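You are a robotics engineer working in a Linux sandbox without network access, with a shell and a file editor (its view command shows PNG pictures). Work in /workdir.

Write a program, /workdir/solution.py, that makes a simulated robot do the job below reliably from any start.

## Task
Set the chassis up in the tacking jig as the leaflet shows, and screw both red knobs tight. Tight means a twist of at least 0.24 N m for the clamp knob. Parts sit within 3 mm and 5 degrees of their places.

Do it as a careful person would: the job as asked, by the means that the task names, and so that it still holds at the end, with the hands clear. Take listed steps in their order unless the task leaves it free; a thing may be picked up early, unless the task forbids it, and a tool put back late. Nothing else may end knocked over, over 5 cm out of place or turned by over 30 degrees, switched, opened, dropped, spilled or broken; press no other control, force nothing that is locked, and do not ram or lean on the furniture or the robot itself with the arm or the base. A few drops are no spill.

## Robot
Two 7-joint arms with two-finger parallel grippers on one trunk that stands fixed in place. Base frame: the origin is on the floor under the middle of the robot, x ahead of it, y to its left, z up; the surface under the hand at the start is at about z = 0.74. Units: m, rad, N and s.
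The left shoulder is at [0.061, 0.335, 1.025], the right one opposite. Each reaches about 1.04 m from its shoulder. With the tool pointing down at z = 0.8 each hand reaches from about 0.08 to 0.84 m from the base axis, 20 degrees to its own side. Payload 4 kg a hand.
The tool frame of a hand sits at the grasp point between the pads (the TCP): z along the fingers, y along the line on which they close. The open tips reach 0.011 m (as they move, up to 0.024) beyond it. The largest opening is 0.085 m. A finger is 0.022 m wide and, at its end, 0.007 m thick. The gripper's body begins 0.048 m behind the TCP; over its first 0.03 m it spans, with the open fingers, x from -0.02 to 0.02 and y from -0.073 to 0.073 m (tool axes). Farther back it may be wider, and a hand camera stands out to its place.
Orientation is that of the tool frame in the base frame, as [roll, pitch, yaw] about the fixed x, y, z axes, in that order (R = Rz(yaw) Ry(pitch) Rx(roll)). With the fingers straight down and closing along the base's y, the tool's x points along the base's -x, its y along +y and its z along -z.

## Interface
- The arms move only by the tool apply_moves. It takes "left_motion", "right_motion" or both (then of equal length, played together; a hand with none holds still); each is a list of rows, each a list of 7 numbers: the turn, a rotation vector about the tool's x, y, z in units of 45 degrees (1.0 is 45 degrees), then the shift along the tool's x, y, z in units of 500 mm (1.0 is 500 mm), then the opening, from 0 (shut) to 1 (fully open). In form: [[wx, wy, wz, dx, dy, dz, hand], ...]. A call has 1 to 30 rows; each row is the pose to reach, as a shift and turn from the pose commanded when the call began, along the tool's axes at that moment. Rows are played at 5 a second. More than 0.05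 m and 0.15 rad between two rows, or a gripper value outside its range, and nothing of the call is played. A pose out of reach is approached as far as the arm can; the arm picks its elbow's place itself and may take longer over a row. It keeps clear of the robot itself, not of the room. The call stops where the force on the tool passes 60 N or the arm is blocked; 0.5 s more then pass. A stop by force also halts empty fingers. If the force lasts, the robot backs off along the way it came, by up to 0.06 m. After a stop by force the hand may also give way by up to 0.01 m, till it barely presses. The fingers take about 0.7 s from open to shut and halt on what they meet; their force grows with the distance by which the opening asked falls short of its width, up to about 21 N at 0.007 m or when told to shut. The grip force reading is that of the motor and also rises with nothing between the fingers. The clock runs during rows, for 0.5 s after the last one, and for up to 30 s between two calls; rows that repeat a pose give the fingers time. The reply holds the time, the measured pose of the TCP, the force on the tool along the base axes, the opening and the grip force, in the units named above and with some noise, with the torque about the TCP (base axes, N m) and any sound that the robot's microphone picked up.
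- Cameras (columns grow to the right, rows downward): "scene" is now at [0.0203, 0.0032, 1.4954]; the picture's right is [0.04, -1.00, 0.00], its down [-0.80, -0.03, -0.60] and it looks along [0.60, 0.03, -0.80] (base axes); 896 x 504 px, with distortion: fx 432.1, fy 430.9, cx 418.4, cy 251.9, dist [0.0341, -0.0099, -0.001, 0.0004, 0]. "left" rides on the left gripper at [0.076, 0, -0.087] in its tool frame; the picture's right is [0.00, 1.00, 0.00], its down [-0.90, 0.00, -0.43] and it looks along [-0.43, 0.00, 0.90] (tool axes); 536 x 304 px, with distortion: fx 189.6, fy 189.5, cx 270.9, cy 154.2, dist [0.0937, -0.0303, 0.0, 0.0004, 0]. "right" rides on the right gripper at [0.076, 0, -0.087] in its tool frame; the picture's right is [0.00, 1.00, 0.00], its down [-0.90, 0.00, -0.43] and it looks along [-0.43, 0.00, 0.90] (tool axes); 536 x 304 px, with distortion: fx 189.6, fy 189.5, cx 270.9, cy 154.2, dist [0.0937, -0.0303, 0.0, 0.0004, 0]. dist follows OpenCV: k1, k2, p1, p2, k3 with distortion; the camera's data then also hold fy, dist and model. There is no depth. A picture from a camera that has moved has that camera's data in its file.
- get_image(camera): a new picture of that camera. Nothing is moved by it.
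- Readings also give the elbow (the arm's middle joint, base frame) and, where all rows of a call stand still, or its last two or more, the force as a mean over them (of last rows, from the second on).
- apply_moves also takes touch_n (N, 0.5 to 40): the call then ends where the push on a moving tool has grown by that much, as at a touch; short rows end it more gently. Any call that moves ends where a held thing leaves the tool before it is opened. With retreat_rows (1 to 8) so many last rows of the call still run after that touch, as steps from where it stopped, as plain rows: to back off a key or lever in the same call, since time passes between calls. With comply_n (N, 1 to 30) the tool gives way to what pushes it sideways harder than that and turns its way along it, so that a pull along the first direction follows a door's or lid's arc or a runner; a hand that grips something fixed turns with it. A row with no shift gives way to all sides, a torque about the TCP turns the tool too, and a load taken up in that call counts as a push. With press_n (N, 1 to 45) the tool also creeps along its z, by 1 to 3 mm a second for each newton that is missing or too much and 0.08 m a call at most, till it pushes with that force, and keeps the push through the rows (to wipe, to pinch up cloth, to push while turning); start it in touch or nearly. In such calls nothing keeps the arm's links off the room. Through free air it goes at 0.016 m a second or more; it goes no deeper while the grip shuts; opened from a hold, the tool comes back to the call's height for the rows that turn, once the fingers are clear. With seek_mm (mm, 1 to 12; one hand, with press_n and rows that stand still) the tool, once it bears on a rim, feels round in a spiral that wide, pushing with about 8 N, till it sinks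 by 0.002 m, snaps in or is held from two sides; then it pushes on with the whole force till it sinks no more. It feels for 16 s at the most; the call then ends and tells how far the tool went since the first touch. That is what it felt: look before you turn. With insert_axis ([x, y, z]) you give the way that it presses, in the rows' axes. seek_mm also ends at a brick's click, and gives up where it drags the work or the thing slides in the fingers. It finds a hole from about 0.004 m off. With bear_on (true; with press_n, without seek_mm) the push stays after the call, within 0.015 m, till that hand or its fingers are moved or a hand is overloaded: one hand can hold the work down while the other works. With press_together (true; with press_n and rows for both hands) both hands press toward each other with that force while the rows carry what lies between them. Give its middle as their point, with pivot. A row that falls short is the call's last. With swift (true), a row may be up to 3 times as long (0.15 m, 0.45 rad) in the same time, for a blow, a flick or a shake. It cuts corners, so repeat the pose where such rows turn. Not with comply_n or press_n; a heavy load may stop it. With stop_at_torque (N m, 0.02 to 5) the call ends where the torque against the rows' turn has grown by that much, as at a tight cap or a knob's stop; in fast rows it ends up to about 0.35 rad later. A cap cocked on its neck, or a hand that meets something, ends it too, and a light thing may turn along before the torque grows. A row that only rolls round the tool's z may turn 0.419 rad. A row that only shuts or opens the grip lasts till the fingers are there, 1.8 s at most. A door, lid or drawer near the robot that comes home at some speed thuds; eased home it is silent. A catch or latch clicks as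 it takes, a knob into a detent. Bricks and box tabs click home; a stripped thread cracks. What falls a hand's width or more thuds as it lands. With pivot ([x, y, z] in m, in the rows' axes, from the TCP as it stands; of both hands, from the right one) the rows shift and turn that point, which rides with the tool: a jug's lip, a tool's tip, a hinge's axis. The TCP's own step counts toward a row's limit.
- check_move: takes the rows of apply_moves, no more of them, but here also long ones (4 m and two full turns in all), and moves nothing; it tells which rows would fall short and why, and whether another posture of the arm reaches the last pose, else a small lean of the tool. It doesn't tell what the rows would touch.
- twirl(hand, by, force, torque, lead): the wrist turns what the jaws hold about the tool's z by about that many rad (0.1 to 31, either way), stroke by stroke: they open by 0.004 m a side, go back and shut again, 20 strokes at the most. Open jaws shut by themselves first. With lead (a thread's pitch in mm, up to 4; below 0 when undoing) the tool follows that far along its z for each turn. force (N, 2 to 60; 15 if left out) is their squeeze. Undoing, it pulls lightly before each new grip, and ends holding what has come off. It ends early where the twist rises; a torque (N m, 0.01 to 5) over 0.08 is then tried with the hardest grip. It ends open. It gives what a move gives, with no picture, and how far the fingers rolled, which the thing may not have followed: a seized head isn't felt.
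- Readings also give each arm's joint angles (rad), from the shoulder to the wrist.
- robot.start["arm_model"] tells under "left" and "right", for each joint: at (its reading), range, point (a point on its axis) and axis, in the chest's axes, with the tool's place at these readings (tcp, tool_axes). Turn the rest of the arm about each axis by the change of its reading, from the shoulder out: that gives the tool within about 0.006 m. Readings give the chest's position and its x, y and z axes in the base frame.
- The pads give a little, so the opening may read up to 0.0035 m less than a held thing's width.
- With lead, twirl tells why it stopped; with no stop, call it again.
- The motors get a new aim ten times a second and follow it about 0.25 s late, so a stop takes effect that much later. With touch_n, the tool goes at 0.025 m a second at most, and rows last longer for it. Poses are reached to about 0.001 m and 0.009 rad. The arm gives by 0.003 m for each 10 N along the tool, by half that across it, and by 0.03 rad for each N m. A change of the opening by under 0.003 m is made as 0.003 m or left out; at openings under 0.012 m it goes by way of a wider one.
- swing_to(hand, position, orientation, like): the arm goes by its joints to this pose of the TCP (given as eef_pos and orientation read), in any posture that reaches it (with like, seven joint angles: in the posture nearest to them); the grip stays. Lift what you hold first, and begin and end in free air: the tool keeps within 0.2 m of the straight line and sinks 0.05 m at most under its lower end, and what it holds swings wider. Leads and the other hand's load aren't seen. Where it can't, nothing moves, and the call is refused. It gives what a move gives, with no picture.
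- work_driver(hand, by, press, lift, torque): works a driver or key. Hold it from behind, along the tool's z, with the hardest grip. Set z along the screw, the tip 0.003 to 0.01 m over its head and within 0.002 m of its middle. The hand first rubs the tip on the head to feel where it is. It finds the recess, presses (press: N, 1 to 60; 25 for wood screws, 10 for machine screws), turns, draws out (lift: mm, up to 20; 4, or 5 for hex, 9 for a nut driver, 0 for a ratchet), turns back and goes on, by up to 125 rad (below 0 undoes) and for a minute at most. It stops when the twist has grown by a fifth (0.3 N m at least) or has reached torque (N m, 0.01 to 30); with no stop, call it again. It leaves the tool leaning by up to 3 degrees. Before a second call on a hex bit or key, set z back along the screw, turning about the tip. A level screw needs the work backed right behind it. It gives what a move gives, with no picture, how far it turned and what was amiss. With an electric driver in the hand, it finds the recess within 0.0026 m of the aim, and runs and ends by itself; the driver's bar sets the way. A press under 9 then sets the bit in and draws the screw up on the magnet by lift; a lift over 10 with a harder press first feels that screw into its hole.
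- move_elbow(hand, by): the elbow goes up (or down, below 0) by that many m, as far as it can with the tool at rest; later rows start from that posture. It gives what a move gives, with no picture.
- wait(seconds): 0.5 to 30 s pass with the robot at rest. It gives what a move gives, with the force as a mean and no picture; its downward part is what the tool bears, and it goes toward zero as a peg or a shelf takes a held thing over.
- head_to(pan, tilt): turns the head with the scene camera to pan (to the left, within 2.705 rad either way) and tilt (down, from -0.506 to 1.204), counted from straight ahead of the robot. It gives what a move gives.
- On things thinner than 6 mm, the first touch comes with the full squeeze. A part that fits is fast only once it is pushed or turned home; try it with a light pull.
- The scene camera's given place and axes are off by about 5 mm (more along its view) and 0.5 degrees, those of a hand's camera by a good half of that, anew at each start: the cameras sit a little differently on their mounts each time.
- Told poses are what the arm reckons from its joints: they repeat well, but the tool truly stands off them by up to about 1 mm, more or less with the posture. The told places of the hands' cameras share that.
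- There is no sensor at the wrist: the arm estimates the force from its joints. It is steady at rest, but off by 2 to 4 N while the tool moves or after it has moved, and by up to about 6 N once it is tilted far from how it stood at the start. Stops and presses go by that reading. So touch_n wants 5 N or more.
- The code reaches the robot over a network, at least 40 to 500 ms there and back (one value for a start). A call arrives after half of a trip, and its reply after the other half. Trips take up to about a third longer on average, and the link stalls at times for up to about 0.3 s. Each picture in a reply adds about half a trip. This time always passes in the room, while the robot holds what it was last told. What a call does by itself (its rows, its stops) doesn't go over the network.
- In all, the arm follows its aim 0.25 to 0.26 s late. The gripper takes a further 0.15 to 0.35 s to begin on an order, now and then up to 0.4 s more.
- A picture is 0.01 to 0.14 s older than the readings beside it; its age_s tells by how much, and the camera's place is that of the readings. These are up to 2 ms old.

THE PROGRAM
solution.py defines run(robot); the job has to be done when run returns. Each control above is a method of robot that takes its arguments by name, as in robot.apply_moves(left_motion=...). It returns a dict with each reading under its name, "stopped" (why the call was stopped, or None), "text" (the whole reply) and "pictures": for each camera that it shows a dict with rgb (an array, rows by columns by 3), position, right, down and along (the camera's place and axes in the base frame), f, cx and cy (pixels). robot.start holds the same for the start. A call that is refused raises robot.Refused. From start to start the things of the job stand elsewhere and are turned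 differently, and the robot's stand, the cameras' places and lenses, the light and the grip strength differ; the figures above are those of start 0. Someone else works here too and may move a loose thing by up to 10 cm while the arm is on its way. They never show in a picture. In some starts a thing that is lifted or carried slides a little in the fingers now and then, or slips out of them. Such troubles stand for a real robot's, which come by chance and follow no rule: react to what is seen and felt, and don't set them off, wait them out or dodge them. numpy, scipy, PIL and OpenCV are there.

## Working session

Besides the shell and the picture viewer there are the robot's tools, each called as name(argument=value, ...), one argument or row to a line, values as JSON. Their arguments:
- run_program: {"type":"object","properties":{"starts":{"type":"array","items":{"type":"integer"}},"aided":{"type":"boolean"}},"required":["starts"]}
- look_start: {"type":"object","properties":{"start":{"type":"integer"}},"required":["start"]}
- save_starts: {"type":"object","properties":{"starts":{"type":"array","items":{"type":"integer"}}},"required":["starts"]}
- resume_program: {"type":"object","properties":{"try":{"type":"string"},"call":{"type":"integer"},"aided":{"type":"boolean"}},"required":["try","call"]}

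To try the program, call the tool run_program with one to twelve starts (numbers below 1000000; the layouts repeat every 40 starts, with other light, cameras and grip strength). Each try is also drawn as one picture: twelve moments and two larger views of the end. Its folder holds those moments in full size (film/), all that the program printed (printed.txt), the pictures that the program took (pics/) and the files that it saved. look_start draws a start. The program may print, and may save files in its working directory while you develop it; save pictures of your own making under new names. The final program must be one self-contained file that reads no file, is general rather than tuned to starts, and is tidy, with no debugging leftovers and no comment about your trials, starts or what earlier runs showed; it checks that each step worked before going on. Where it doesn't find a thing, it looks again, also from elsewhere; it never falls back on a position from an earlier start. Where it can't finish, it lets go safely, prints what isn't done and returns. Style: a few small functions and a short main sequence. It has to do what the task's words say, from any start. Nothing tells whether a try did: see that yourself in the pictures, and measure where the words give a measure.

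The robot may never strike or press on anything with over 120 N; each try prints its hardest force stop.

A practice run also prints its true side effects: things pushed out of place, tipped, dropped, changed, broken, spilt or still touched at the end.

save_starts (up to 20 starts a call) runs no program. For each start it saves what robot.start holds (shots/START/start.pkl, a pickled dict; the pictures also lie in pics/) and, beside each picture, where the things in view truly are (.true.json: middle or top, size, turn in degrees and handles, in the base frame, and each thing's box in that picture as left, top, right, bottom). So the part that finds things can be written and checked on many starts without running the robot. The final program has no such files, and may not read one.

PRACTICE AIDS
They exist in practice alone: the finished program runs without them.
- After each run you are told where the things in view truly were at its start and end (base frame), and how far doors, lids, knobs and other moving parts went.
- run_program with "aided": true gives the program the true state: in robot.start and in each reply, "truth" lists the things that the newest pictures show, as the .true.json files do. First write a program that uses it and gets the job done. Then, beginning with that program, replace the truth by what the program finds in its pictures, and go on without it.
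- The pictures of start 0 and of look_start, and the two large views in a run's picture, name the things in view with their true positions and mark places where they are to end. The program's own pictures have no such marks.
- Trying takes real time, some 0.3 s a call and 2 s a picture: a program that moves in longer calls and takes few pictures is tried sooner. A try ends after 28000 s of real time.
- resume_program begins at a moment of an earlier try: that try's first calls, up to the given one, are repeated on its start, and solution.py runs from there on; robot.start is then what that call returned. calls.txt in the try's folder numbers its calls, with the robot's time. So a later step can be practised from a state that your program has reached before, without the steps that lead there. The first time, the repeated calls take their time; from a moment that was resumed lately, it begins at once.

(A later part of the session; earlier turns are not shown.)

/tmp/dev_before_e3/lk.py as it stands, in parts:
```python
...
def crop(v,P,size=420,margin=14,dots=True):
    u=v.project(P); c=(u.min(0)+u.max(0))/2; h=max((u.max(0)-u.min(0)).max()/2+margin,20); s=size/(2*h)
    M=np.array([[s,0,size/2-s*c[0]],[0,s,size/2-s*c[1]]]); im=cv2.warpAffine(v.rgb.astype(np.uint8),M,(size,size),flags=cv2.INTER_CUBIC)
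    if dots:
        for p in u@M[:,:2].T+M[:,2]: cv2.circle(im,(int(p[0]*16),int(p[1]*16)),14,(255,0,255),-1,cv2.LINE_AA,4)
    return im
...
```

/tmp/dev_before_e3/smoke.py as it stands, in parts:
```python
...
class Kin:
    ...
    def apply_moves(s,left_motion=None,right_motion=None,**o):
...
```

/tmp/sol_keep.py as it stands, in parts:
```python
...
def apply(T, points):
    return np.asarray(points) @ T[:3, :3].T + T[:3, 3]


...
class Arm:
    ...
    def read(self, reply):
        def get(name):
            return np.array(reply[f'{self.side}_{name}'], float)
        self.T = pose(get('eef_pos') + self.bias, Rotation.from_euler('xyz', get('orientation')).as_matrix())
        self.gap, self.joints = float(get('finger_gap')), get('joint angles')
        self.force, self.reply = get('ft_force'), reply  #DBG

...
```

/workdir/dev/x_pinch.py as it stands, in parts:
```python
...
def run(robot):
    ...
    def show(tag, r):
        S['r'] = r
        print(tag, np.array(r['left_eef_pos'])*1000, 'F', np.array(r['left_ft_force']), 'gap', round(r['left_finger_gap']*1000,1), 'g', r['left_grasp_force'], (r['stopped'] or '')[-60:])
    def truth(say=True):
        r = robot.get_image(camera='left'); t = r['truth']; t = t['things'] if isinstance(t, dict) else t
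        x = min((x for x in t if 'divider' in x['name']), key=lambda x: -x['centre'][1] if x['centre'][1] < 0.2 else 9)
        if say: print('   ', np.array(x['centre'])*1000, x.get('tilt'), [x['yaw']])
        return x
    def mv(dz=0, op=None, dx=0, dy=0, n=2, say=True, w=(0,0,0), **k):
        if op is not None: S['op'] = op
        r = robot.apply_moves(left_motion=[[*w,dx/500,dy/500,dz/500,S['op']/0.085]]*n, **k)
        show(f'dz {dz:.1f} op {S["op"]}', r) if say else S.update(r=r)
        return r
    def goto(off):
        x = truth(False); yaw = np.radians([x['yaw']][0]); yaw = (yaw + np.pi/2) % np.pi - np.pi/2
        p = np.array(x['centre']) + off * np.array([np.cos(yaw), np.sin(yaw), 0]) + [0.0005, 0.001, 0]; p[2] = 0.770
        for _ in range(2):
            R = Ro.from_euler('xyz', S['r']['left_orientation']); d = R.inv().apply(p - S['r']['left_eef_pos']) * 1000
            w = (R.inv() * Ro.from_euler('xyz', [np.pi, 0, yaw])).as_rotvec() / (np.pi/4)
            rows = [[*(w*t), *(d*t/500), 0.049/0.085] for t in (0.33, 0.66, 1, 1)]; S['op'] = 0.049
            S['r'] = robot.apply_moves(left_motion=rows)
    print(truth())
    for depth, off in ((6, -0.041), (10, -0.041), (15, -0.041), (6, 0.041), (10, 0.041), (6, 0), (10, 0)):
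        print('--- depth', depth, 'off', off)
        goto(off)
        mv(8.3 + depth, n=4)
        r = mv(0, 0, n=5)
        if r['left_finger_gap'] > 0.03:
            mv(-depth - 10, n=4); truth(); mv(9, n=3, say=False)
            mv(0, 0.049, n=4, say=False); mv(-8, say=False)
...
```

resume_program(
  try="020_start18",
  call=508,
  aided=true,
)

```text
start 18: the program ran to its end; ended at 1386 s after 57 calls; force stops 0; side effects: none; picture: runs/023_start18/film.png
truly, at the start (base frame, m): chassis channel middle [0.397, 0.1, 0.76], turned -141.0 degrees; spine plate middle [0.792, 0.286, 0.767], turned -83.0 degrees; vented end wall middle [0.702, 0.333, 0.767], turned 7.0 degrees; arched divider middle [0.711, 0.257, 0.767], turned 7.0 degrees; arched divider middle [0.715, 0.22, 0.767], turned 7.0 degrees; vented end wall middle [0.706, 0.295, 0.767], turned 7.0 degrees; copper backing bar middle [0.388, -0.141, 0.746], turned 79.0 degrees; locating pin middle [0.493, -0.456, 0.762], turned -149.0 degrees; weld boss middle [0.483, -0.249, 0.748], turned 78.0 degrees; heel post middle [0.481, -0.136, 0.775], turned -20.0 degrees; clamp strap middle [0.373, -0.341, 0.745], turned 118.0 degrees; thick washer middle [0.699, -0.376, 0.768], turned -90.0 degrees; copper backing bar middle [0.757, -0.169, 0.746], turned -16.0 degrees; locating pin middle [0.678, -0.238, 0.767], turned 154.0 degrees; weld boss middle [0.558, -0.296, 0.748], turned -166.0 degrees; heel post middle [0.439, -0.192, 0.775], turned -10.0 degrees
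truly, at the end (base frame, m): chassis channel middle [0.621, -0.049, 0.788], turned -90.0 degrees; spine plate middle [0.814, 0.291, 0.767], turned -86.0 degrees; vented end wall middle [0.621, -0.122, 0.789], turned 180.0 degrees; arched divider middle [0.646, 0.169, 0.741], turned -10.0 degrees; arched divider middle [0.621, -0.025, 0.789], turned 0.0 degrees; vented end wall middle [0.621, 0.023, 0.789], turned 180.0 degrees; copper backing bar middle [0.62, -0.123, 0.762], turned 90.0 degrees; heel post middle [0.481, -0.136, 0.775], turned -20.0 degrees; clamp strap middle [0.373, -0.341, 0.745], turned 118.0 degrees; thick washer middle [0.699, -0.376, 0.768], turned -90.0 degrees; copper backing bar middle [0.62, 0.022, 0.762], turned -90.0 degrees; weld boss middle [0.645, -0.098, 0.778], turned -151.0 degrees; heel post middle [0.439, -0.192, 0.775], turned -10.0 degrees; clamp strap middle [0.606, -0.24, 0.745], turned 170.0 degrees; thick washer middle [0.699, -0.428, 0.768], turned -90.0 degrees; clamp knob middle [0.873, -0.394, 0.75], turned 124.0 degrees
    [658. 149. 741.] 90 [4.0]
{'name': 'arched divider', 'centre': [0.658, 0.149, 0.741], 'size': [0.108, 0.002, 0.038], 'yaw': 4.0, 'tilt': 90, 'foot_top_z': [0.74, 0.742]}
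--- depth 6 off -0.041
dz 14.3 op 0.049 [617.9 146.9 761.3] F [-3.4  2.2  9.5] gap 50.0 g 2.1 
dz 0.0 op 0 [620.9 145.4 766.4] F [-1.4  2.  12.6] gap 0.0 g 20.7 
    [656. 150. 741.] 90 [4.0]
--- depth 10 off -0.041
dz 18.3 op 0.049 [616.8 146.6 762. ] F [-4.1  0.8 15. ] gap 47.5 g 5.6 
dz 0.0 op 0 [620.3 146.7 766.4] F [-3.1 -1.1 17.8] gap 0.0 g 20.8 
    [653. 153. 741.] 90 [4.0]
--- depth 15 off -0.041
dz 23.3 op 0.049 [614.4 150.1 763. ] F [-7.3  2.7 22.8] gap 41.0 g 6.7 
dz 0.0 op 0 [617.2 145.9 766.4] F [ 0.6 -1.5 -0.7] gap 19.1 g 0.0 ng left the tool; the commanded pose is now the measured one
    [656. 158. 741.] 90 [2.0]
--- depth 6 off 0.041
dz 14.3 op 0.049 [701.4 156.2 763. ] F [-0.7  2.4 15.7] gap 54.4 g 5.5 
dz 0.0 op 0 [702.3 148.4 766.5] F [ 0.2 -6.8 16.9] gap 0.0 g 21.0 
    [651. 155. 741.] 90 [-10.0]
--- depth 10 off 0.041
dz 18.3 op 0.049 [692.2 148.5 761.7] F [-6.4  1.6 13.9] gap 50.0 g 2.7 
dz 0.0 op 0 [696.8 147.8 766.3] F [-0.4  1.6 16.6] gap 0.0 g 21.2 
    [648. 157. 741.] 90 [-11.0]
--- depth 6 off 0
dz 14.3 op 0.049 [649.3 157.7 761.8] F [-1.1  2.2  8. ] gap 49.3 g 1.4 
dz 0.0 op 0 [651.9 155.4 766.8] F [-1.7 -2.7 12.9] gap 1.1 g 2.4 
    [649. 164. 741.] 90 [-11.0]
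--- depth 10 off 0
dz 18.3 op 0.049 [649.8 164.5 761.5] F [-6.5  1.3 15. ] gap 50.0 g 3.4 
dz 0.0 op 0 [653.8 163.  766.4] F [-1.2 -1.8 18.5] gap 0.0 g 4.6 
    [646. 169. 741.] 90 [-10.0]
```

```bash
cd /workdir/dev; python - <<'EOF'
s = open('x_pinch.py').read()
i = s.index("    print(truth())")
s = s[:i] + '''    for z, off in ((763.4, -0.041), (763.8, -0.041), (764.2, -0.041), (764.6, -0.041), (763.0, -0.041), (763.6, 0), (764.2, 0)):
        print('--- z', z, 'off', off)
        goto(off)
        for _ in range(3):
            mv(S['r']['left_eef_pos'][2] * 1000 - z, n=3, say=_ == 2)
        r = mv(0, 0, n=5)
        if r['left_finger_gap'] > 0.03:
            mv(-10, n=4); truth(); mv(9, n=3, say=False)
            mv(0, 0.049, n=4, say=False); mv(-8, say=False)
        else:
            mv(-12, n=3, say=False); mv(0, 0.049, n=4, say=False)
        truth()
'''
open('x_pinch.py', 'w').write(s)
EOF
cp x_pinch.py ../solution.py
```

```text
(no output)
```

resume_program(
  try="020_start18",
  call=508,
  aided=true,
)

```text
start 18: the program ran to its end; ended at 1391 s after 70 calls; force stops 0; side effects: none; picture: runs/024_start18/film.png
truly, at the start (base frame, m): chassis channel middle [0.397, 0.1, 0.76], turned -141.0 degrees; spine plate middle [0.792, 0.286, 0.767], turned -83.0 degrees; vented end wall middle [0.702, 0.333, 0.767], turned 7.0 degrees; arched divider middle [0.711, 0.257, 0.767], turned 7.0 degrees; arched divider middle [0.715, 0.22, 0.767], turned 7.0 degrees; vented end wall middle [0.706, 0.295, 0.767], turned 7.0 degrees; copper backing bar middle [0.388, -0.141, 0.746], turned 79.0 degrees; locating pin middle [0.493, -0.456, 0.762], turned -149.0 degrees; weld boss middle [0.483, -0.249, 0.748], turned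 78.0 degrees; heel post middle [0.481, -0.136, 0.775], turned -20.0 degrees; clamp strap middle [0.373, -0.341, 0.745], turned 118.0 degrees; thick washer middle [0.699, -0.376, 0.768], turned -90.0 degrees; copper backing bar middle [0.757, -0.169, 0.746], turned -16.0 degrees; locating pin middle [0.678, -0.238, 0.767], turned 154.0 degrees; weld boss middle [0.558, -0.296, 0.748], turned -166.0 degrees; heel post middle [0.439, -0.192, 0.775], turned -10.0 degrees
truly, at the end (base frame, m): chassis channel middle [0.621, -0.049, 0.788], turned -90.0 degrees; spine plate middle [0.801, 0.298, 0.767], turned -75.0 degrees; vented end wall middle [0.621, -0.122, 0.789], turned 180.0 degrees; arched divider middle [0.663, 0.164, 0.741], turned -8.0 degrees; arched divider middle [0.621, -0.025, 0.789], turned 0.0 degrees; vented end wall middle [0.621, 0.023, 0.789], turned 180.0 degrees; copper backing bar middle [0.62, -0.123, 0.762], turned 90.0 degrees; heel post middle [0.481, -0.136, 0.775], turned -20.0 degrees; clamp strap middle [0.373, -0.341, 0.745], turned 118.0 degrees; thick washer middle [0.699, -0.376, 0.768], turned -90.0 degrees; copper backing bar middle [0.62, 0.022, 0.762], turned -90.0 degrees; weld boss middle [0.645, -0.098, 0.778], turned -151.0 degrees; heel post middle [0.439, -0.192, 0.775], turned -10.0 degrees; clamp strap middle [0.606, -0.24, 0.745], turned 170.0 degrees; thick washer middle [0.699, -0.428, 0.768], turned -90.0 degrees; clamp knob middle [0.873, -0.394, 0.75], turned 124.0 degrees
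--- z 763.4 off -0.041
dz 0.6 op 0.049 [617.1 147.4 763.9] F [ 0.9  0.1 -2. ] gap 49.3 g 0.0 
dz 0.0 op 0 [617.9 147.3 766.3] F [0.4 0.4 3. ] gap 0.0 g 21.2 
    [659. 150. 741.] 90 [2.0]
--- z 763.8 off -0.041
dz -0.2 op 0.049 [618.5 149.  763.6] F [-1.5 -0.8 -2.9] gap 49.0 g 0.1 
dz 0.0 op 0 [619.4 148.  766.6] F [-0.1 -0.8  2.5] gap 0.0 g 21.0 
    [660. 157. 741.] 90 [-1.0]
--- z 764.2 off -0.041
dz 0.0 op 0.049 [620.2 159.2 764.2] F [-1.   0.1 -1.1] gap 49.0 g 0.0 
dz 0.0 op 0 [621.3 158.7 766.5] F [-1.3 -0.4  3.9] gap 0.0 g 20.8 
    [661. 161. 741.] 90 [-3.0]
--- z 764.6 off -0.041
dz 0.1 op 0.049 [620.5 164.1 764.7] F [-1.5  0.6 -0.6] gap 49.3 g 0.2 
dz 0.0 op 0 [621.  163.4 766.3] F [-0.2  0.4  2. ] gap 0.0 g 21.1 
    [661. 162. 741.] 90 [-5.0]
--- z 763.0 off -0.041
dz -0.2 op 0.049 [621.  166.5 762.7] F [-1.6 -1.1 -1.5] gap 49.0 g 0.0 
dz 0.0 op 0 [622.  167.6 766.3] F [-0.8 -0.3  2.5] gap 0.0 g 20.5 
    [660. 153. 741.] 90 [-8.0]
--- z 763.6 off 0
dz -0.1 op 0.049 [661.3 154.3 763.5] F [-3.6  0.  -0.2] gap 49.0 g 0.1 
dz 0.0 op 0 [662.3 154.1 766.5] F [-1.5 -0.6  3.2] gap 0.0 g 20.8 
    [662. 159. 741.] 90 [-8.0]
--- z 764.2 off 0
dz -0.8 op 0.049 [662.9 160.2 764.1] F [-2.2 -2.9 -1. ] gap 49.3 g 0.1 
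dz 0.0 op 0 [664.  161.1 766.7] F [-0.1 -0.1 -0.5] gap 0.0 g 20.6 
    [663. 164. 741.] 90 [-8.0]
```

```bash
cd /workdir/runs/021_start18; ls pics | head -30; python - <<'EOF'
from PIL import Image
import glob
fs = sorted(glob.glob('pics/*left.png'))
print(len(fs))
ims = [Image.open(f).crop((190, 110, 350, 270)).resize((480, 480), Image.BICUBIC) for f in fs[-9:-1]]
W = Image.new('RGB', (1920, 960))
for k, im in enumerate(ims): W.paste(im, (k % 4 * 480, k // 4 * 480))
W.save('/workdir/v/a.png')
EOF
```

```text
564_left.json
564_left.png
573_left.json
573_left.png
575_left.json
575_left.png
577_left.json
577_left.png
579_left.json
579_left.png
581_left.json
581_left.png
583_left.json
583_left.png
585_left.json
585_left.png
587_left.json
587_left.png
589_left.json
589_left.png
10
```

View /workdir/v/a.png

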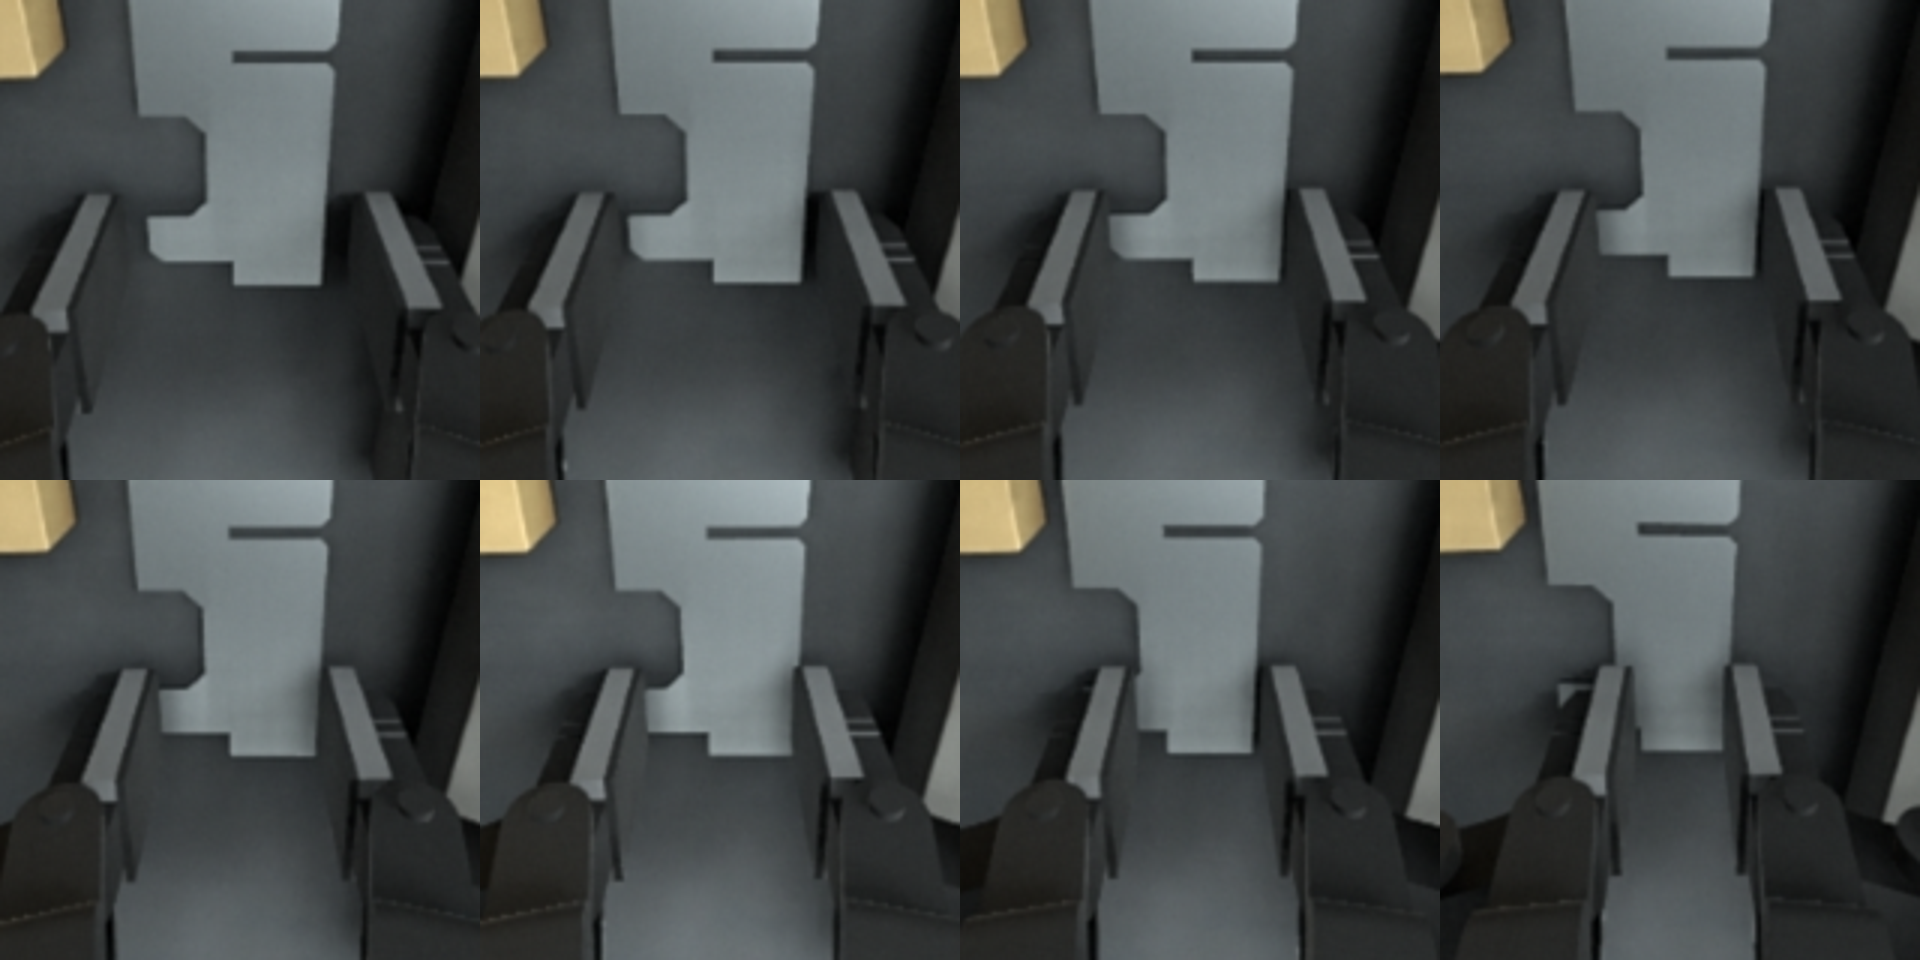

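```bash
cd /workdir/dev; python - <<'EOF'
s = open('x_pinch.py').read()
i = s.index("    for z, off in")
s = s[:i].replace("def goto(off):", "def goto(off, side=0, op=0.049):").replace("+ [0.0005, 0.001, 0]", "+ side * np.array([-np.sin(yaw), np.cos(yaw), 0]) + [0.0005, 0.001, 0]").replace("0.049/0.085] for t", "op/0.085] for t").replace("S['op'] = 0.049\n", "S['op'] = op\n") + '''    for z, off, side in ((765.0, -0.060, -0.0095), (764.0, -0.060, -0.0095), (765.6, -0.060, -0.0095), (764.5, -0.024, -0.006)):
        print('--- z', z, 'off', off)
        goto(off, side, 0.034)
        for _ in range(3):
            mv(S['r']['left_eef_pos'][2] * 1000 - z, n=3, say=_ == 2)
        truth()
        r = mv(0, 0, n=5)
        truth()
        if r['left_finger_gap'] > 0.01:
            mv(-10, n=4); truth(); mv(-20, n=4); truth(); mv(29, n=3, say=False)
            mv(0, 0.034, n=4, say=False); mv(-8, say=False)
        else:
            mv(-12, n=3, say=False); mv(0, 0.034, n=4, say=False)
        truth()
'''
open('x_pinch.py', 'w').write(s)
EOF
cp x_pinch.py ../solution.py
```

```text
(no output)
```

resume_program(
  try="020_start18",
  call=508,
  aided=true,
)

```text
start 18: the program ran to its end; ended at 1354 s after 48 calls; force stops 0; side effects: none; picture: runs/025_start18/film.png
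truly, at the start (base frame, m): chassis channel middle [0.397, 0.1, 0.76], turned -141.0 degrees; spine plate middle [0.792, 0.286, 0.767], turned -83.0 degrees; vented end wall middle [0.702, 0.333, 0.767], turned 7.0 degrees; arched divider middle [0.711, 0.257, 0.767], turned 7.0 degrees; arched divider middle [0.715, 0.22, 0.767], turned 7.0 degrees; vented end wall middle [0.706, 0.295, 0.767], turned 7.0 degrees; copper backing bar middle [0.388, -0.141, 0.746], turned 79.0 degrees; locating pin middle [0.493, -0.456, 0.762], turned -149.0 degrees; weld boss middle [0.483, -0.249, 0.748], turned 78.0 degrees; heel post middle [0.481, -0.136, 0.775], turned -20.0 degrees; clamp strap middle [0.373, -0.341, 0.745], turned 118.0 degrees; thick washer middle [0.699, -0.376, 0.768], turned -90.0 degrees; copper backing bar middle [0.757, -0.169, 0.746], turned -16.0 degrees; locating pin middle [0.678, -0.238, 0.767], turned 154.0 degrees; weld boss middle [0.558, -0.296, 0.748], turned -166.0 degrees; heel post middle [0.439, -0.192, 0.775], turned -10.0 degrees
truly, at the end (base frame, m): chassis channel middle [0.621, -0.049, 0.788], turned -90.0 degrees; spine plate middle [0.792, 0.287, 0.767], turned -84.0 degrees; vented end wall middle [0.621, -0.122, 0.789], turned 180.0 degrees; arched divider middle [0.659, 0.149, 0.741], turned 6.0 degrees; arched divider middle [0.621, -0.025, 0.789], turned 0.0 degrees; vented end wall middle [0.621, 0.023, 0.789], turned 180.0 degrees; copper backing bar middle [0.62, -0.123, 0.762], turned 90.0 degrees; weld boss middle [0.597, -0.002, 0.778], turned 90.0 degrees; heel post middle [0.481, -0.136, 0.775], turned -20.0 degrees; clamp strap middle [0.373, -0.341, 0.745], turned 118.0 degrees; thick washer middle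 [0.699, -0.376, 0.768], turned -90.0 degrees; copper backing bar middle [0.62, 0.022, 0.762], turned -90.0 degrees; weld boss middle [0.645, -0.098, 0.778], turned -151.0 degrees; heel post middle [0.439, -0.192, 0.775], turned -10.0 degrees; clamp strap middle [0.606, -0.24, 0.745], turned 170.0 degrees; thick washer middle [0.699, -0.428, 0.768], turned -90.0 degrees
--- z 765.0 off -0.06
dz -0.5 op 0.034 [598.9 136.1 765.8] F [-0.9  0.3 -2.7] gap 34.6 g 0.1 
    [658. 149. 741.] 90 [4.0]
dz 0.0 op 0 [599.2 135.8 766.6] F [-0.7  0.3 -0.3] gap 0.0 g 21.3 
    [658. 150. 741.] 90 [5.0]
    [658. 150. 741.] 90 [5.0]
--- z 764.0 off -0.06
dz 0.4 op 0.034 [599.9 136.1 763.9] F [ 1.2 -0.6  0.6] gap 33.8 g 0.1 
    [658. 150. 741.] 90 [5.0]
dz 0.0 op 0 [600.7 136.5 766.4] F [0.9 0.3 2.8] gap 0.0 g 20.9 
    [659. 149. 741.] 90 [5.0]
    [659. 149. 741.] 90 [5.0]
--- z 765.6 off -0.06
dz 0.4 op 0.034 [600.1 135.9 765.6] F [-0.9  3.1  0.4] gap 33.5 g 0.1 
    [659. 149. 741.] 90 [5.0]
dz 0.0 op 0 [600.1 133.5 766.4] F [-0.8  0.3  1.4] gap 0.0 g 21.1 
    [659. 148. 741.] 90 [6.0]
    [659. 148. 741.] 90 [6.0]
--- z 764.5 off -0.024
dz -0.5 op 0.034 [636.8 139.8 764. ] F [ 0.  -0.6 -0.9] gap 33.8 g 0.1 
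    [659. 148. 741.] 90 [6.0]
dz 0.0 op 0 [637.3 139.9 766.5] F [0.2 0.  0.6] gap 0.0 g 21.0 
    [659. 149. 741.] 90 [6.0]
    [659. 149. 741.] 90 [6.0]
```

```bash
cd /workdir/dev; python - <<'EOF'
s = open('x_pinch.py').read()
i = s.index("    def goto(")
s = s[:i] + '''    def to(p, R1, op, n=3):
        R = Ro.from_euler('xyz', S['r']['left_orientation']); d = R.inv().apply(p - S['r']['left_eef_pos']) * 1000
        w = (R.inv() * R1).as_rotvec() / (np.pi/4); k = int(max(np.linalg.norm(w) * 45 / 7, np.linalg.norm(d) / 10)) + 1
        rows = [[*(w*t), *(d*t/500), op/0.085] for t in list(np.arange(1, k + 1) / k) + [1] * n]; S['op'] = op
        S['r'] = robot.apply_moves(left_motion=rows)
    for lean, hover, slow in ((0, 0.3, 1), (20, 0.2, 0), (35, 0.2, 0), (50, 0.2, 0), (50, -1, 0), (35, -1, 0)):
        print('--- lean', lean, 'hover', hover)
        x = truth(False); yaw = np.radians(x['yaw']); yaw = (yaw + np.pi/2) % np.pi - np.pi/2
        R1 = Ro.from_euler('z', yaw) * Ro.from_euler('y', -lean, degrees=True) * Ro.from_euler('x', np.pi)
        p = np.array(x['centre']) - 0.041 * np.array([np.cos(yaw), np.sin(yaw), 0]) + [0.0005, 0.001, 0]; p[2] = 0.740 + hover / 1000
        p = p - R1.apply([-0.011 * (lean > 0), 0, 0.0233])
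        to(np.array(S['r']['left_eef_pos']) + [0, 0, 0.012], Ro.from_euler('xyz', S['r']['left_orientation']), 0.046, 1)
        to(p + [0, 0, 0.012], R1, 0.046)
        for _ in range(3): to(p, R1, 0.046)
        show(f'want {p * 1000}', S['r'])
        for op in (0.042, 0.039, 0.036, 0.033) if slow else ():
            mv(0, op, n=4)
        r = mv(0, 0, n=5); truth()
        if r['left_finger_gap'] > 0.01:
            to(p + [0, 0, 0.03], R1, 0); show('up', S['r']); truth(); to(p + [0, 0, 0.001], R1, 0); mv(0, 0.046, n=4, say=False)
        else:
            to(p + [0, 0, 0.012], R1, 0)
        truth()
'''
open('x_pinch.py', 'w').write(s)
EOF
cp x_pinch.py ../solution.py
```

```text
(no output)
```

resume_program(
  try="020_start18",
  call=508,
  aided=true,
)

```text
start 18: the program ran to its end; ended at 1396 s after 76 calls; force stops 0; side effects: none; picture: runs/026_start18/film.png
truly, at the start (base frame, m): chassis channel middle [0.397, 0.1, 0.76], turned -141.0 degrees; spine plate middle [0.792, 0.286, 0.767], turned -83.0 degrees; vented end wall middle [0.702, 0.333, 0.767], turned 7.0 degrees; arched divider middle [0.711, 0.257, 0.767], turned 7.0 degrees; arched divider middle [0.715, 0.22, 0.767], turned 7.0 degrees; vented end wall middle [0.706, 0.295, 0.767], turned 7.0 degrees; copper backing bar middle [0.388, -0.141, 0.746], turned 79.0 degrees; locating pin middle [0.493, -0.456, 0.762], turned -149.0 degrees; weld boss middle [0.483, -0.249, 0.748], turned 78.0 degrees; heel post middle [0.481, -0.136, 0.775], turned -20.0 degrees; clamp strap middle [0.373, -0.341, 0.745], turned 118.0 degrees; thick washer middle [0.699, -0.376, 0.768], turned -90.0 degrees; copper backing bar middle [0.757, -0.169, 0.746], turned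 -16.0 degrees; locating pin middle [0.678, -0.238, 0.767], turned 154.0 degrees; weld boss middle [0.558, -0.296, 0.748], turned -166.0 degrees; heel post middle [0.439, -0.192, 0.775], turned -10.0 degrees
truly, at the end (base frame, m): chassis channel middle [0.621, -0.049, 0.788], turned -90.0 degrees; spine plate middle [0.792, 0.288, 0.767], turned -85.0 degrees; vented end wall middle [0.621, -0.122, 0.789], turned 180.0 degrees; arched divider middle [0.661, 0.164, 0.741], turned -10.0 degrees; arched divider middle [0.621, -0.025, 0.789], turned 0.0 degrees; vented end wall middle [0.621, 0.023, 0.789], turned 180.0 degrees; copper backing bar middle [0.62, -0.123, 0.762], turned 90.0 degrees; heel post middle [0.481, -0.136, 0.775], turned -20.0 degrees; clamp strap middle [0.373, -0.341, 0.745], turned 118.0 degrees; thick washer middle [0.699, -0.376, 0.768], turned -90.0 degrees; copper backing bar middle [0.62, 0.022, 0.762], turned -90.0 degrees; weld boss middle [0.645, -0.098, 0.778], turned -151.0 degrees; heel post middle [0.439, -0.192, 0.775], turned -10.0 degrees; clamp strap middle [0.606, -0.24, 0.745], turned 170.0 degrees; thick washer middle [0.699, -0.428, 0.768], turned -90.0 degrees; clamp knob middle [0.873, -0.394, 0.75], turned 124.0 degrees
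--- lean 0 hover 0.3
want [617.6  147.14 763.6 ] [617.3 148.  763.4] F [-0.5 -1.8 -1.1] gap 47.2 g 0.1 
dz 0.0 op 0.042 [617.3 148.  763.4] F [-0.4 -1.8 -1.3] gap 42.5 g 0.0 
dz 0.0 op 0.039 [617.3 147.9 763.5] F [ 0.6 -0.9 -1.1] gap 39.2 g 0.3 
dz 0.0 op 0.036 [617.8 147.6 764.9] F [-0.3 -0.4  1.7] gap 36.4 g 0.5 
dz 0.0 op 0.033 [617.9 147.4 765.5] F [-0.1 -1.5  1. ] gap 33.8 g 1.2 
dz 0.0 op 0 [618.5 147.6 766.4] F [ 0.5 -1.8  2.1] gap 0.0 g 21.3 
    [659. 161. 741.] 90 [4.0]
    [658. 161. 741.] 90 [4.0]
--- lean 20 hover 0.2
want [619.96 159.31 765.86] [620.2 159.4 766. ] F [ 0.5 -2.3 -3.4] gap 46.1 g 0.1 
dz 0.0 op 0 [619.9 159.8 766. ] F [ 0.5 -0.7 -4.4] gap 37.4 g 30.6 
    [659. 162. 741.] 90 [3.0]
up [620.3 159.1 795.4] F [-1.  -0.9 -6. ] gap 37.4 g 30.6 
    [659. 161. 766.] 90 [3.0]
    [658. 161. 741.] 90 [2.0]
--- lean 35 hover 0.2
want [613.17 160.42 765.6 ] [612.7 160.2 765.6] F [ 0.9 -1.  -3.7] gap 46.4 g 0.0 
dz 0.0 op 0 [612.8 160.2 765.6] F [-0.3 -0.9 -4.3] gap 37.4 g 30.7 
    [658. 162. 741.] 90 [2.0]
up [612.8 160.2 795.2] F [-0.3 -0.8 -5.5] gap 37.4 g 30.2 
    [659. 162. 770.] 90 [2.0]
    [659. 162. 741.] 90 [2.0]
--- lean 50 hover 0.2
want [607.75 161.19 763.6 ] [607.1 161.2 763.4] F [ 1.4 -0.9 -3.7] gap 46.4 g 0.1 
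dz 0.0 op 0 [606.8 160.6 766. ] F [-0.4 -1.2 -4. ] gap 0.0 g 21.3 ng left the tool; the commanded pose is now the measured one
    [659. 162. 741.] 90 [-10.0]
    [659. 162. 741.] 90 [-10.0]
--- lean 50 hover -1
want [608.51 171.99 762.4 ] [608.7 171.7 762.7] F [ 0.3 -0.9 -0.7] gap 46.4 g 0.3 
dz 0.0 op 0 [608.3 170.9 763.5] F [ 2.3 -1.9  1.3] gap 38.2 g 30.6 
    [659. 162. 741.] 90 [-9.0]
up [608.3 173.9 790.3] F [ 0.4 -0.7 -5.7] gap 38.2 g 31.0 
    [658. 166. 756.] 91 [-9.0]
    [660. 163. 741.] 90 [-10.0]
--- lean 35 hover -1
want [615.84 171.88 764.4 ] [616.4 171.3 764.5] F [ 0.4 -0.1  0.2] gap 46.8 g 0.8 
dz 0.0 op 0 [615.7 172.4 765.5] F [ 0.1  0.5 -1.1] gap 38.2 g 30.7 
    [661. 164. 741.] 90 [-10.0]
up [615.6 171.4 792.9] F [-0.6 -0.5 -4. ] gap 38.2 g 30.7 
    [660. 163. 763.] 90 [-10.0]
    [661. 164. 741.] 90 [-10.0]
```

```bash
cd /workdir/dev; python - <<'EOF'
s = open('x_pinch.py').read()
i = s.index("    for lean, hover, slow")
s = s[:i] + '''    for lean, hover, off in ((6, 0, -41), (10, 0, -41), (15, 0, -41), (10, -1.5, -41), (15, -1.5, -41), (25, -1.5, -41), (10, -1, -9), (15, -1, -9), (25, -1, -8), (15, 0.6, -41), (25, 0.6, -41), (15, -3, -41), (25, -3, -41)):
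        x = truth(False); yaw = np.radians(x['yaw']); yaw = (yaw + np.pi/2) % np.pi - np.pi/2
        R1 = Ro.from_euler('z', yaw) * Ro.from_euler('y', -lean, degrees=True) * Ro.from_euler('x', np.pi)
        p = np.array(x['centre']) + off / 1000 * np.array([np.cos(yaw), np.sin(yaw), 0]) + [0.0005, 0.001, 0]; p[2] = 0.740 + hover / 1000
        p = p - R1.apply([-0.011 * (lean > 0), 0, 0.0233])
        to(np.array(S['r']['left_eef_pos']) + [0, 0, 0.012], Ro.from_euler('xyz', S['r']['left_orientation']), 0.046, 1)
        to(p + [0, 0, 0.012], R1, 0.046)
        for _ in range(3 if hover >= 0 else 1): to(p, R1, 0.046)
        z0 = S['r']['left_eef_pos'][2] - p[2]
        r = mv(0, 0, n=5, say=False); z1 = r['left_eef_pos'][2] - p[2]
        out = f"lean {lean} hover {hover} off {off}: dz {z0 * 1000:.1f} {z1 * 1000:.1f} gap {r['left_finger_gap'] * 1000:.1f}"
        if r['left_finger_gap'] > 0.01:
            z = r['left_eef_pos'][2]
            to(p + [0, 0, 0.045], R1, 0); to(p + [0, 0, 0.045], R1, 0, 10); y = truth(False)
            out += f" | gap {S['r']['left_finger_gap'] * 1000:.1f} sag {(y['centre'][2] - 0.741 - S['r']['left_eef_pos'][2] + z) * 1000:.1f}"
            to(p + [-0.002, -0.002, 0.003], R1, 0); mv(0, 0.046, n=4, say=False)
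        else:
            to(p + [0, 0, 0.012], R1, 0)
        print(out, np.array(truth(False)['centre']) * 1000)
'''
open('x_pinch.py', 'w').write(s)
EOF
cp x_pinch.py ../solution.py
```

```text
(no output)
```

resume_program(
  try="020_start18",
  call=508,
  aided=true,
)

```text
start 18: the program ran to its end; ended at 1467 s after 121 calls; force stops 2, the hardest at 60 N; side effects: tack divider is still touched; picture: runs/027_start18/film.png
truly, at the start (base frame, m): chassis channel middle [0.397, 0.1, 0.76], turned -141.0 degrees; spine plate middle [0.792, 0.286, 0.767], turned -83.0 degrees; vented end wall middle [0.702, 0.333, 0.767], turned 7.0 degrees; arched divider middle [0.711, 0.257, 0.767], turned 7.0 degrees; arched divider middle [0.715, 0.22, 0.767], turned 7.0 degrees; vented end wall middle [0.706, 0.295, 0.767], turned 7.0 degrees; copper backing bar middle [0.388, -0.141, 0.746], turned 79.0 degrees; locating pin middle [0.493, -0.456, 0.762], turned -149.0 degrees; weld boss middle [0.483, -0.249, 0.748], turned 78.0 degrees; heel post middle [0.481, -0.136, 0.775], turned -20.0 degrees; clamp strap middle [0.373, -0.341, 0.745], turned 118.0 degrees; thick washer middle [0.699, -0.376, 0.768], turned -90.0 degrees; copper backing bar middle [0.757, -0.169, 0.746], turned -16.0 degrees; locating pin middle [0.678, -0.238, 0.767], turned 154.0 degrees; weld boss middle [0.558, -0.296, 0.748], turned -166.0 degrees; heel post middle [0.439, -0.192, 0.775], turned -10.0 degrees
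truly, at the end (base frame, m): chassis channel middle [0.621, -0.049, 0.788], turned -90.0 degrees; vented end wall middle [0.621, -0.122, 0.789], turned 180.0 degrees; arched divider middle [0.652, 0.14, 0.741], turned 14.0 degrees; arched divider middle [0.621, -0.025, 0.789], turned 0.0 degrees; vented end wall middle [0.621, 0.023, 0.789], turned 180.0 degrees; copper backing bar middle [0.62, -0.123, 0.762], turned 90.0 degrees; weld boss middle [0.597, -0.002, 0.778], turned 90.0 degrees; heel post middle [0.481, -0.136, 0.775], turned -20.0 degrees; clamp strap middle [0.373, -0.341, 0.745], turned 118.0 degrees; thick washer middle [0.699, -0.376, 0.768], turned -90.0 degrees; copper backing bar middle [0.62, 0.022, 0.762], turned -90.0 degrees; weld boss middle [0.645, -0.098, 0.778], turned -151.0 degrees; heel post middle [0.439, -0.192, 0.775], turned -10.0 degrees; clamp strap middle [0.606, -0.24, 0.745], turned 170.0 degrees; thick washer middle [0.699, -0.428, 0.768], turned -90.0 degrees; clamp knob middle [0.873, -0.394, 0.75], turned 124.0 degrees
lean 6 hover 0 off -41: dz -0.6 0.4 gap 37.4 | gap 37.4 sag 0.1 [655. 147. 741.]
lean 10 hover 0 off -41: dz 0.3 0.3 gap 37.4 | gap 0.0 sag -44.6 [654. 146. 741.]
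lean 15 hover 0 off -41: dz -0.5 3.0 gap 0.0 [658. 138. 741.]
lean 10 hover -1.5 off -41: dz 8.1 4.2 gap 0.0 [658. 138. 741.]
lean 15 hover -1.5 off -41: dz 9.7 4.3 gap 0.0 [657. 139. 741.]
lean 25 hover -1.5 off -41: dz 15.2 4.4 gap 0.0 [656. 146. 741.]
lean 10 hover -1 off -9: dz 0.6 1.4 gap 37.4 | gap 37.4 sag 0.0 [654. 144. 741.]
lean 15 hover -1 off -9: dz -0.1 1.2 gap 37.4 | gap 37.4 sag 0.5 [653. 143. 741.]
lean 25 hover -1 off -8: dz -0.1 1.0 gap 38.2 | gap 38.2 sag 0.3 [650. 142. 741.]
lean 15 hover 0.6 off -41: dz 8.2 2.2 gap 0.0 [649. 147. 741.]
lean 25 hover 0.6 off -41: dz 0.5 2.0 gap 0.0 [651. 139. 741.]
lean 15 hover -3 off -41: dz 9.8 5.5 gap 0.0 [651. 139. 741.]
lean 25 hover -3 off -41: dz 9.4 5.7 gap 0.0 [652. 140. 741.]
```

```bash
cd /workdir/dev; python - <<'EOF'
s = open('x_pinch.py').read()
i = s.index("    for lean, hover, off")
s = s[:i] + '''    tests = [(15, -1, -9)] + [(l, h, -47) for l in (4, 7, 10) for h in (-2.5, -1, 0)] + [(l, h, -11) for l in (7, 12) for h in (-2.5, -1, 0)] + [(-l, -1, -3) for l in (7, 12)] + [(-7, -1, -37)]
    for n, (lean, hover, off) in enumerate(tests):
        x = truth(False); yaw = np.radians(x['yaw']); yaw = (yaw + np.pi/2) % np.pi - np.pi/2
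        R1 = Ro.from_euler('z', yaw) * Ro.from_euler('y', -lean, degrees=True) * Ro.from_euler('x', np.pi)
        p = np.array(x['centre']) + off / 1000 * np.array([np.cos(yaw), np.sin(yaw), 0]) + [0.0005, 0.001, 0]; p[2] = 0.740 + hover / 1000
        p = p - R1.apply([-0.011 * np.sign(lean), 0, 0.0233])
        to(np.array(S['r']['left_eef_pos']) + [0, 0, 0.012], Ro.from_euler('xyz', S['r']['left_orientation']), 0.046, 1)
        to(p + [0, 0, 0.012], R1, 0.046)
        for _ in range(3 if hover >= 0 else 1): to(p, R1, 0.046)
        z0 = S['r']['left_eef_pos'][2] - p[2]
        r = mv(0, 0, n=5, say=False); z1 = r['left_eef_pos'][2] - p[2]
        out = f"lean {lean} hover {hover} off {off}: dz {z0 * 1000:.1f} {z1 * 1000:.1f} gap {r['left_finger_gap'] * 1000:.1f}"
        if r['left_finger_gap'] > 0.01:
            z = r['left_eef_pos'][2]
            to(p + [0, 0, 0.06], R1, 0); q = p + np.array([0.53, 0.18, 0.741]) - x['centre']
            to(q + [0, 0, 0.06], Ro.from_euler('x', -45, degrees=True) * R1, 0); to(q + [0, 0, 0.06], R1, 0); y = truth(False)
            out += f" | gap {S['r']['left_finger_gap'] * 1000:.1f} sag {(y['centre'][2] - 0.741 - S['r']['left_eef_pos'][2] + z) * 1000:.1f}"
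            to(q + [0, 0, 0.002 - hover / 1000], R1, 0); mv(0, 0.046, n=4, say=False)
        else:
            to(p + [0, 0, 0.012], R1, 0)
        print(out, np.array(truth(False)['centre']) * 1000)
'''
s = s.replace("-x['centre'][1] if x['centre'][1] < 0.2 else 9", "-x['centre'][1] if x['centre'][1] < 0.25 else 9")
open('x_pinch.py', 'w').write(s)
EOF
cp x_pinch.py ../solution.py
```

```text
(no output)
```

resume_program(
  try="020_start18",
  call=508,
  aided=true,
)

```text
start 18: the program ran to its end; ended at 1619 s after 213 calls; force stops 0; side effects: none; picture: runs/028_start18/film.png
truly, at the start (base frame, m): chassis channel middle [0.397, 0.1, 0.76], turned -141.0 degrees; spine plate middle [0.792, 0.286, 0.767], turned -83.0 degrees; vented end wall middle [0.702, 0.333, 0.767], turned 7.0 degrees; arched divider middle [0.711, 0.257, 0.767], turned 7.0 degrees; arched divider middle [0.715, 0.22, 0.767], turned 7.0 degrees; vented end wall middle [0.706, 0.295, 0.767], turned 7.0 degrees; copper backing bar middle [0.388, -0.141, 0.746], turned 79.0 degrees; locating pin middle [0.493, -0.456, 0.762], turned -149.0 degrees; weld boss middle [0.483, -0.249, 0.748], turned 78.0 degrees; heel post middle [0.481, -0.136, 0.775], turned -20.0 degrees; clamp strap middle [0.373, -0.341, 0.745], turned 118.0 degrees; thick washer middle [0.699, -0.376, 0.768], turned -90.0 degrees; copper backing bar middle [0.757, -0.169, 0.746], turned -16.0 degrees; locating pin middle [0.678, -0.238, 0.767], turned 154.0 degrees; weld boss middle [0.558, -0.296, 0.748], turned -166.0 degrees; heel post middle [0.439, -0.192, 0.775], turned -10.0 degrees
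truly, at the end (base frame, m): chassis channel middle [0.621, -0.049, 0.788], turned -90.0 degrees; spine plate middle [0.787, 0.285, 0.767], turned -77.0 degrees; vented end wall middle [0.621, -0.122, 0.789], turned 180.0 degrees; arched divider middle [0.529, 0.18, 0.741], turned 37.0 degrees; arched divider middle [0.621, -0.025, 0.789], turned 0.0 degrees; vented end wall middle [0.621, 0.023, 0.789], turned 180.0 degrees; copper backing bar middle [0.62, -0.123, 0.762], turned 90.0 degrees; heel post middle [0.481, -0.136, 0.775], turned -20.0 degrees; clamp strap middle [0.373, -0.341, 0.745], turned 118.0 degrees; thick washer middle [0.699, -0.376, 0.768], turned -90.0 degrees; copper backing bar middle [0.62, 0.022, 0.762], turned -90.0 degrees; weld boss middle [0.645, -0.098, 0.778], turned -151.0 degrees; heel post middle [0.439, -0.192, 0.775], turned -10.0 degrees; clamp strap middle [0.606, -0.24, 0.745], turned 170.0 degrees; thick washer middle [0.699, -0.428, 0.768], turned -90.0 degrees; clamp knob middle [0.873, -0.394, 0.75], turned 124.0 degrees
lean 15 hover -1 off -9: dz 8.7 10.9 gap 0.0 [658. 142. 741.]
lean 4 hover -2.5 off -47: dz 1.3 5.4 gap 0.0 [655. 142. 741.]
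lean 4 hover -1 off -47: dz -0.0 3.9 gap 0.0 [657. 143. 741.]
lean 4 hover 0 off -47: dz -0.4 3.1 gap 0.0 [657. 146. 741.]
lean 7 hover -2.5 off -47: dz 1.3 2.9 gap 37.4 | gap 0.0 sag -57.3 [519. 153. 741.]
lean 7 hover -1 off -47: dz -0.2 1.0 gap 37.4 | gap 0.0 sag -58.8 [516. 151. 741.]
lean 7 hover 0 off -47: dz -0.3 -0.2 gap 37.4 | gap 37.4 sag -24.5 [532. 183. 741.]
lean 10 hover -2.5 off -47: dz 1.4 2.5 gap 37.4 | gap 0.0 sag -57.8 [528. 208. 741.]
lean 10 hover -1 off -47: dz -0.4 0.9 gap 37.4 | gap 17.3 sag -58.9 [536. 219. 741.]
lean 10 hover 0 off -47: dz 0.1 2.9 gap 0.0 [538. 227. 741.]
lean 7 hover -2.5 off -11: dz 1.3 2.5 gap 37.4 | gap 0.0 sag -57.4 [527. 194. 741.]
lean 7 hover -1 off -11: dz -0.1 0.8 gap 37.4 | gap 0.0 sag -59.3 [514. 161. 741.]
lean 7 hover 0 off -11: dz -0.2 0.0 gap 37.4 | gap 37.4 sag 0.4 [530. 180. 741.]
lean 12 hover -2.5 off -11: dz 1.1 2.5 gap 37.4 | gap 37.4 sag 0.4 [531. 180. 741.]
lean 12 hover -1 off -11: dz -0.1 1.0 gap 37.4 | gap 37.4 sag 0.0 [530. 180. 741.]
lean 12 hover 0 off -11: dz 0.1 0.3 gap 37.4 | gap 0.0 sag -59.5 [485. 193. 741.]
lean -7 hover -1 off -3: dz -0.2 0.9 gap 37.4 | gap 37.4 sag -0.4 [529. 180. 741.]
lean -12 hover -1 off -3: dz -0.2 1.1 gap 37.4 | gap 37.4 sag 0.1 [529. 180. 741.]
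lean -7 hover -1 off -37: dz 0.0 1.2 gap 37.4 | gap 37.4 sag -0.9 [529. 180. 741.]
```

```bash
cd /workdir/dev; python - <<'EOF'
import re
s = open('x_pinch.py').read()
s = re.sub(r"    tests = .*\n", "    tests = [(20, -1, -41)] + [(l, h, -7) for h in (-1, -2, 0, -1) for l in (18, 26, 35)] + [(l, -1, -43) for l in (18, 26, 18, 26)] + [(-l, -1, -7) for l in (18, 26)]\n", s)
open('x_pinch.py', 'w').write(s)
EOF
cp x_pinch.py ../solution.py
```

```text
(no output)
```

resume_program(
  try="020_start18",
  call=508,
  aided=true,
)

```text
start 18: the program ran to its end; ended at 1673 s after 234 calls; force stops 0; side effects: none; picture: runs/029_start18/film.png
truly, at the start (base frame, m): chassis channel middle [0.397, 0.1, 0.76], turned -141.0 degrees; spine plate middle [0.792, 0.286, 0.767], turned -83.0 degrees; vented end wall middle [0.702, 0.333, 0.767], turned 7.0 degrees; arched divider middle [0.711, 0.257, 0.767], turned 7.0 degrees; arched divider middle [0.715, 0.22, 0.767], turned 7.0 degrees; vented end wall middle [0.706, 0.295, 0.767], turned 7.0 degrees; copper backing bar middle [0.388, -0.141, 0.746], turned 79.0 degrees; locating pin middle [0.493, -0.456, 0.762], turned -149.0 degrees; weld boss middle [0.483, -0.249, 0.748], turned 78.0 degrees; heel post middle [0.481, -0.136, 0.775], turned -20.0 degrees; clamp strap middle [0.373, -0.341, 0.745], turned 118.0 degrees; thick washer middle [0.699, -0.376, 0.768], turned -90.0 degrees; copper backing bar middle [0.757, -0.169, 0.746], turned -16.0 degrees; locating pin middle [0.678, -0.238, 0.767], turned 154.0 degrees; weld boss middle [0.558, -0.296, 0.748], turned -166.0 degrees; heel post middle [0.439, -0.192, 0.775], turned -10.0 degrees
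truly, at the end (base frame, m): chassis channel middle [0.621, -0.049, 0.788], turned -90.0 degrees; spine plate middle [0.792, 0.287, 0.767], turned -84.0 degrees; vented end wall middle [0.621, -0.122, 0.789], turned 180.0 degrees; arched divider middle [0.53, 0.181, 0.741], turned 76.0 degrees; arched divider middle [0.621, -0.025, 0.789], turned 0.0 degrees; vented end wall middle [0.621, 0.023, 0.789], turned 180.0 degrees; copper backing bar middle [0.62, -0.123, 0.762], turned 90.0 degrees; heel post middle [0.481, -0.136, 0.775], turned -20.0 degrees; clamp strap middle [0.373, -0.341, 0.745], turned 118.0 degrees; thick washer middle [0.699, -0.376, 0.768], turned -90.0 degrees; copper backing bar middle [0.62, 0.022, 0.762], turned -90.0 degrees; weld boss middle [0.645, -0.098, 0.778], turned -151.0 degrees; heel post middle [0.439, -0.192, 0.775], turned -10.0 degrees; clamp strap middle [0.606, -0.24, 0.745], turned 170.0 degrees; thick washer middle [0.699, -0.428, 0.768], turned -90.0 degrees; clamp knob middle [0.873, -0.394, 0.75], turned 124.0 degrees
lean 20 hover -1 off -41: dz -0.1 1.2 gap 37.4 | gap 0.0 sag -57.8 [520. 221. 741.]
lean 18 hover -1 off -7: dz 0.2 1.0 gap 37.4 | gap 0.0 sag -59.0 [514. 229. 741.]
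lean 26 hover -1 off -7: dz -0.1 0.9 gap 38.2 | gap 0.0 sag -58.8 [523. 169. 741.]
lean 35 hover -1 off -7: dz -0.2 0.9 gap 38.2 | gap 38.2 sag -0.6 [530. 181. 741.]
lean 18 hover -2 off -7: dz 0.5 1.9 gap 38.2 | gap 0.0 sag -58.3 [516. 195. 741.]
lean 26 hover -2 off -7: dz 0.5 1.9 gap 38.2 | gap 37.4 sag -0.6 [531. 181. 741.]
lean 35 hover -2 off -7: dz 0.7 1.8 gap 38.2 | gap 38.2 sag 0.3 [530. 181. 741.]
lean 18 hover 0 off -7: dz -0.5 0.0 gap 37.4 | gap 0.0 sag -59.8 [519. 151. 741.]
lean 26 hover 0 off -7: dz 0.0 0.1 gap 37.4 | gap 0.0 sag -59.4 [488. 150. 741.]
lean 35 hover 0 off -7: dz -0.4 0.1 gap 38.2 | gap 38.2 sag 0.4 [530. 179. 741.]
lean 18 hover -1 off -7: dz 0.7 1.0 gap 37.4 | gap 37.4 sag 0.5 [530. 181. 741.]
lean 26 hover -1 off -7: dz -0.2 0.9 gap 38.2 | gap 38.2 sag -0.1 [531. 180. 741.]
lean 35 hover -1 off -7: dz 0.2 0.9 gap 38.2 | gap 38.2 sag 0.0 [530. 180. 741.]
lean 18 hover -1 off -43: dz 0.1 1.0 gap 37.4 | gap 17.6 sag -58.6 [499. 166. 741.]
lean 26 hover -1 off -43: dz -0.4 0.8 gap 38.2 | gap 37.4 sag -0.6 [530. 180. 741.]
lean 18 hover -1 off -43: dz 0.1 1.0 gap 37.4 | gap 0.0 sag -58.7 [535. 129. 741.]
lean 26 hover -1 off -43: dz -0.2 1.0 gap 38.2 | gap 0.0 sag -59.1 [500. 167. 741.]
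lean -18 hover -1 off -7: dz 0.1 1.4 gap 37.4 | gap 37.4 sag 0.2 [530. 180. 741.]
lean -26 hover -1 off -7: dz 0.2 1.4 gap 38.2 | gap 38.2 sag -0.1 [530. 181. 741.]
```

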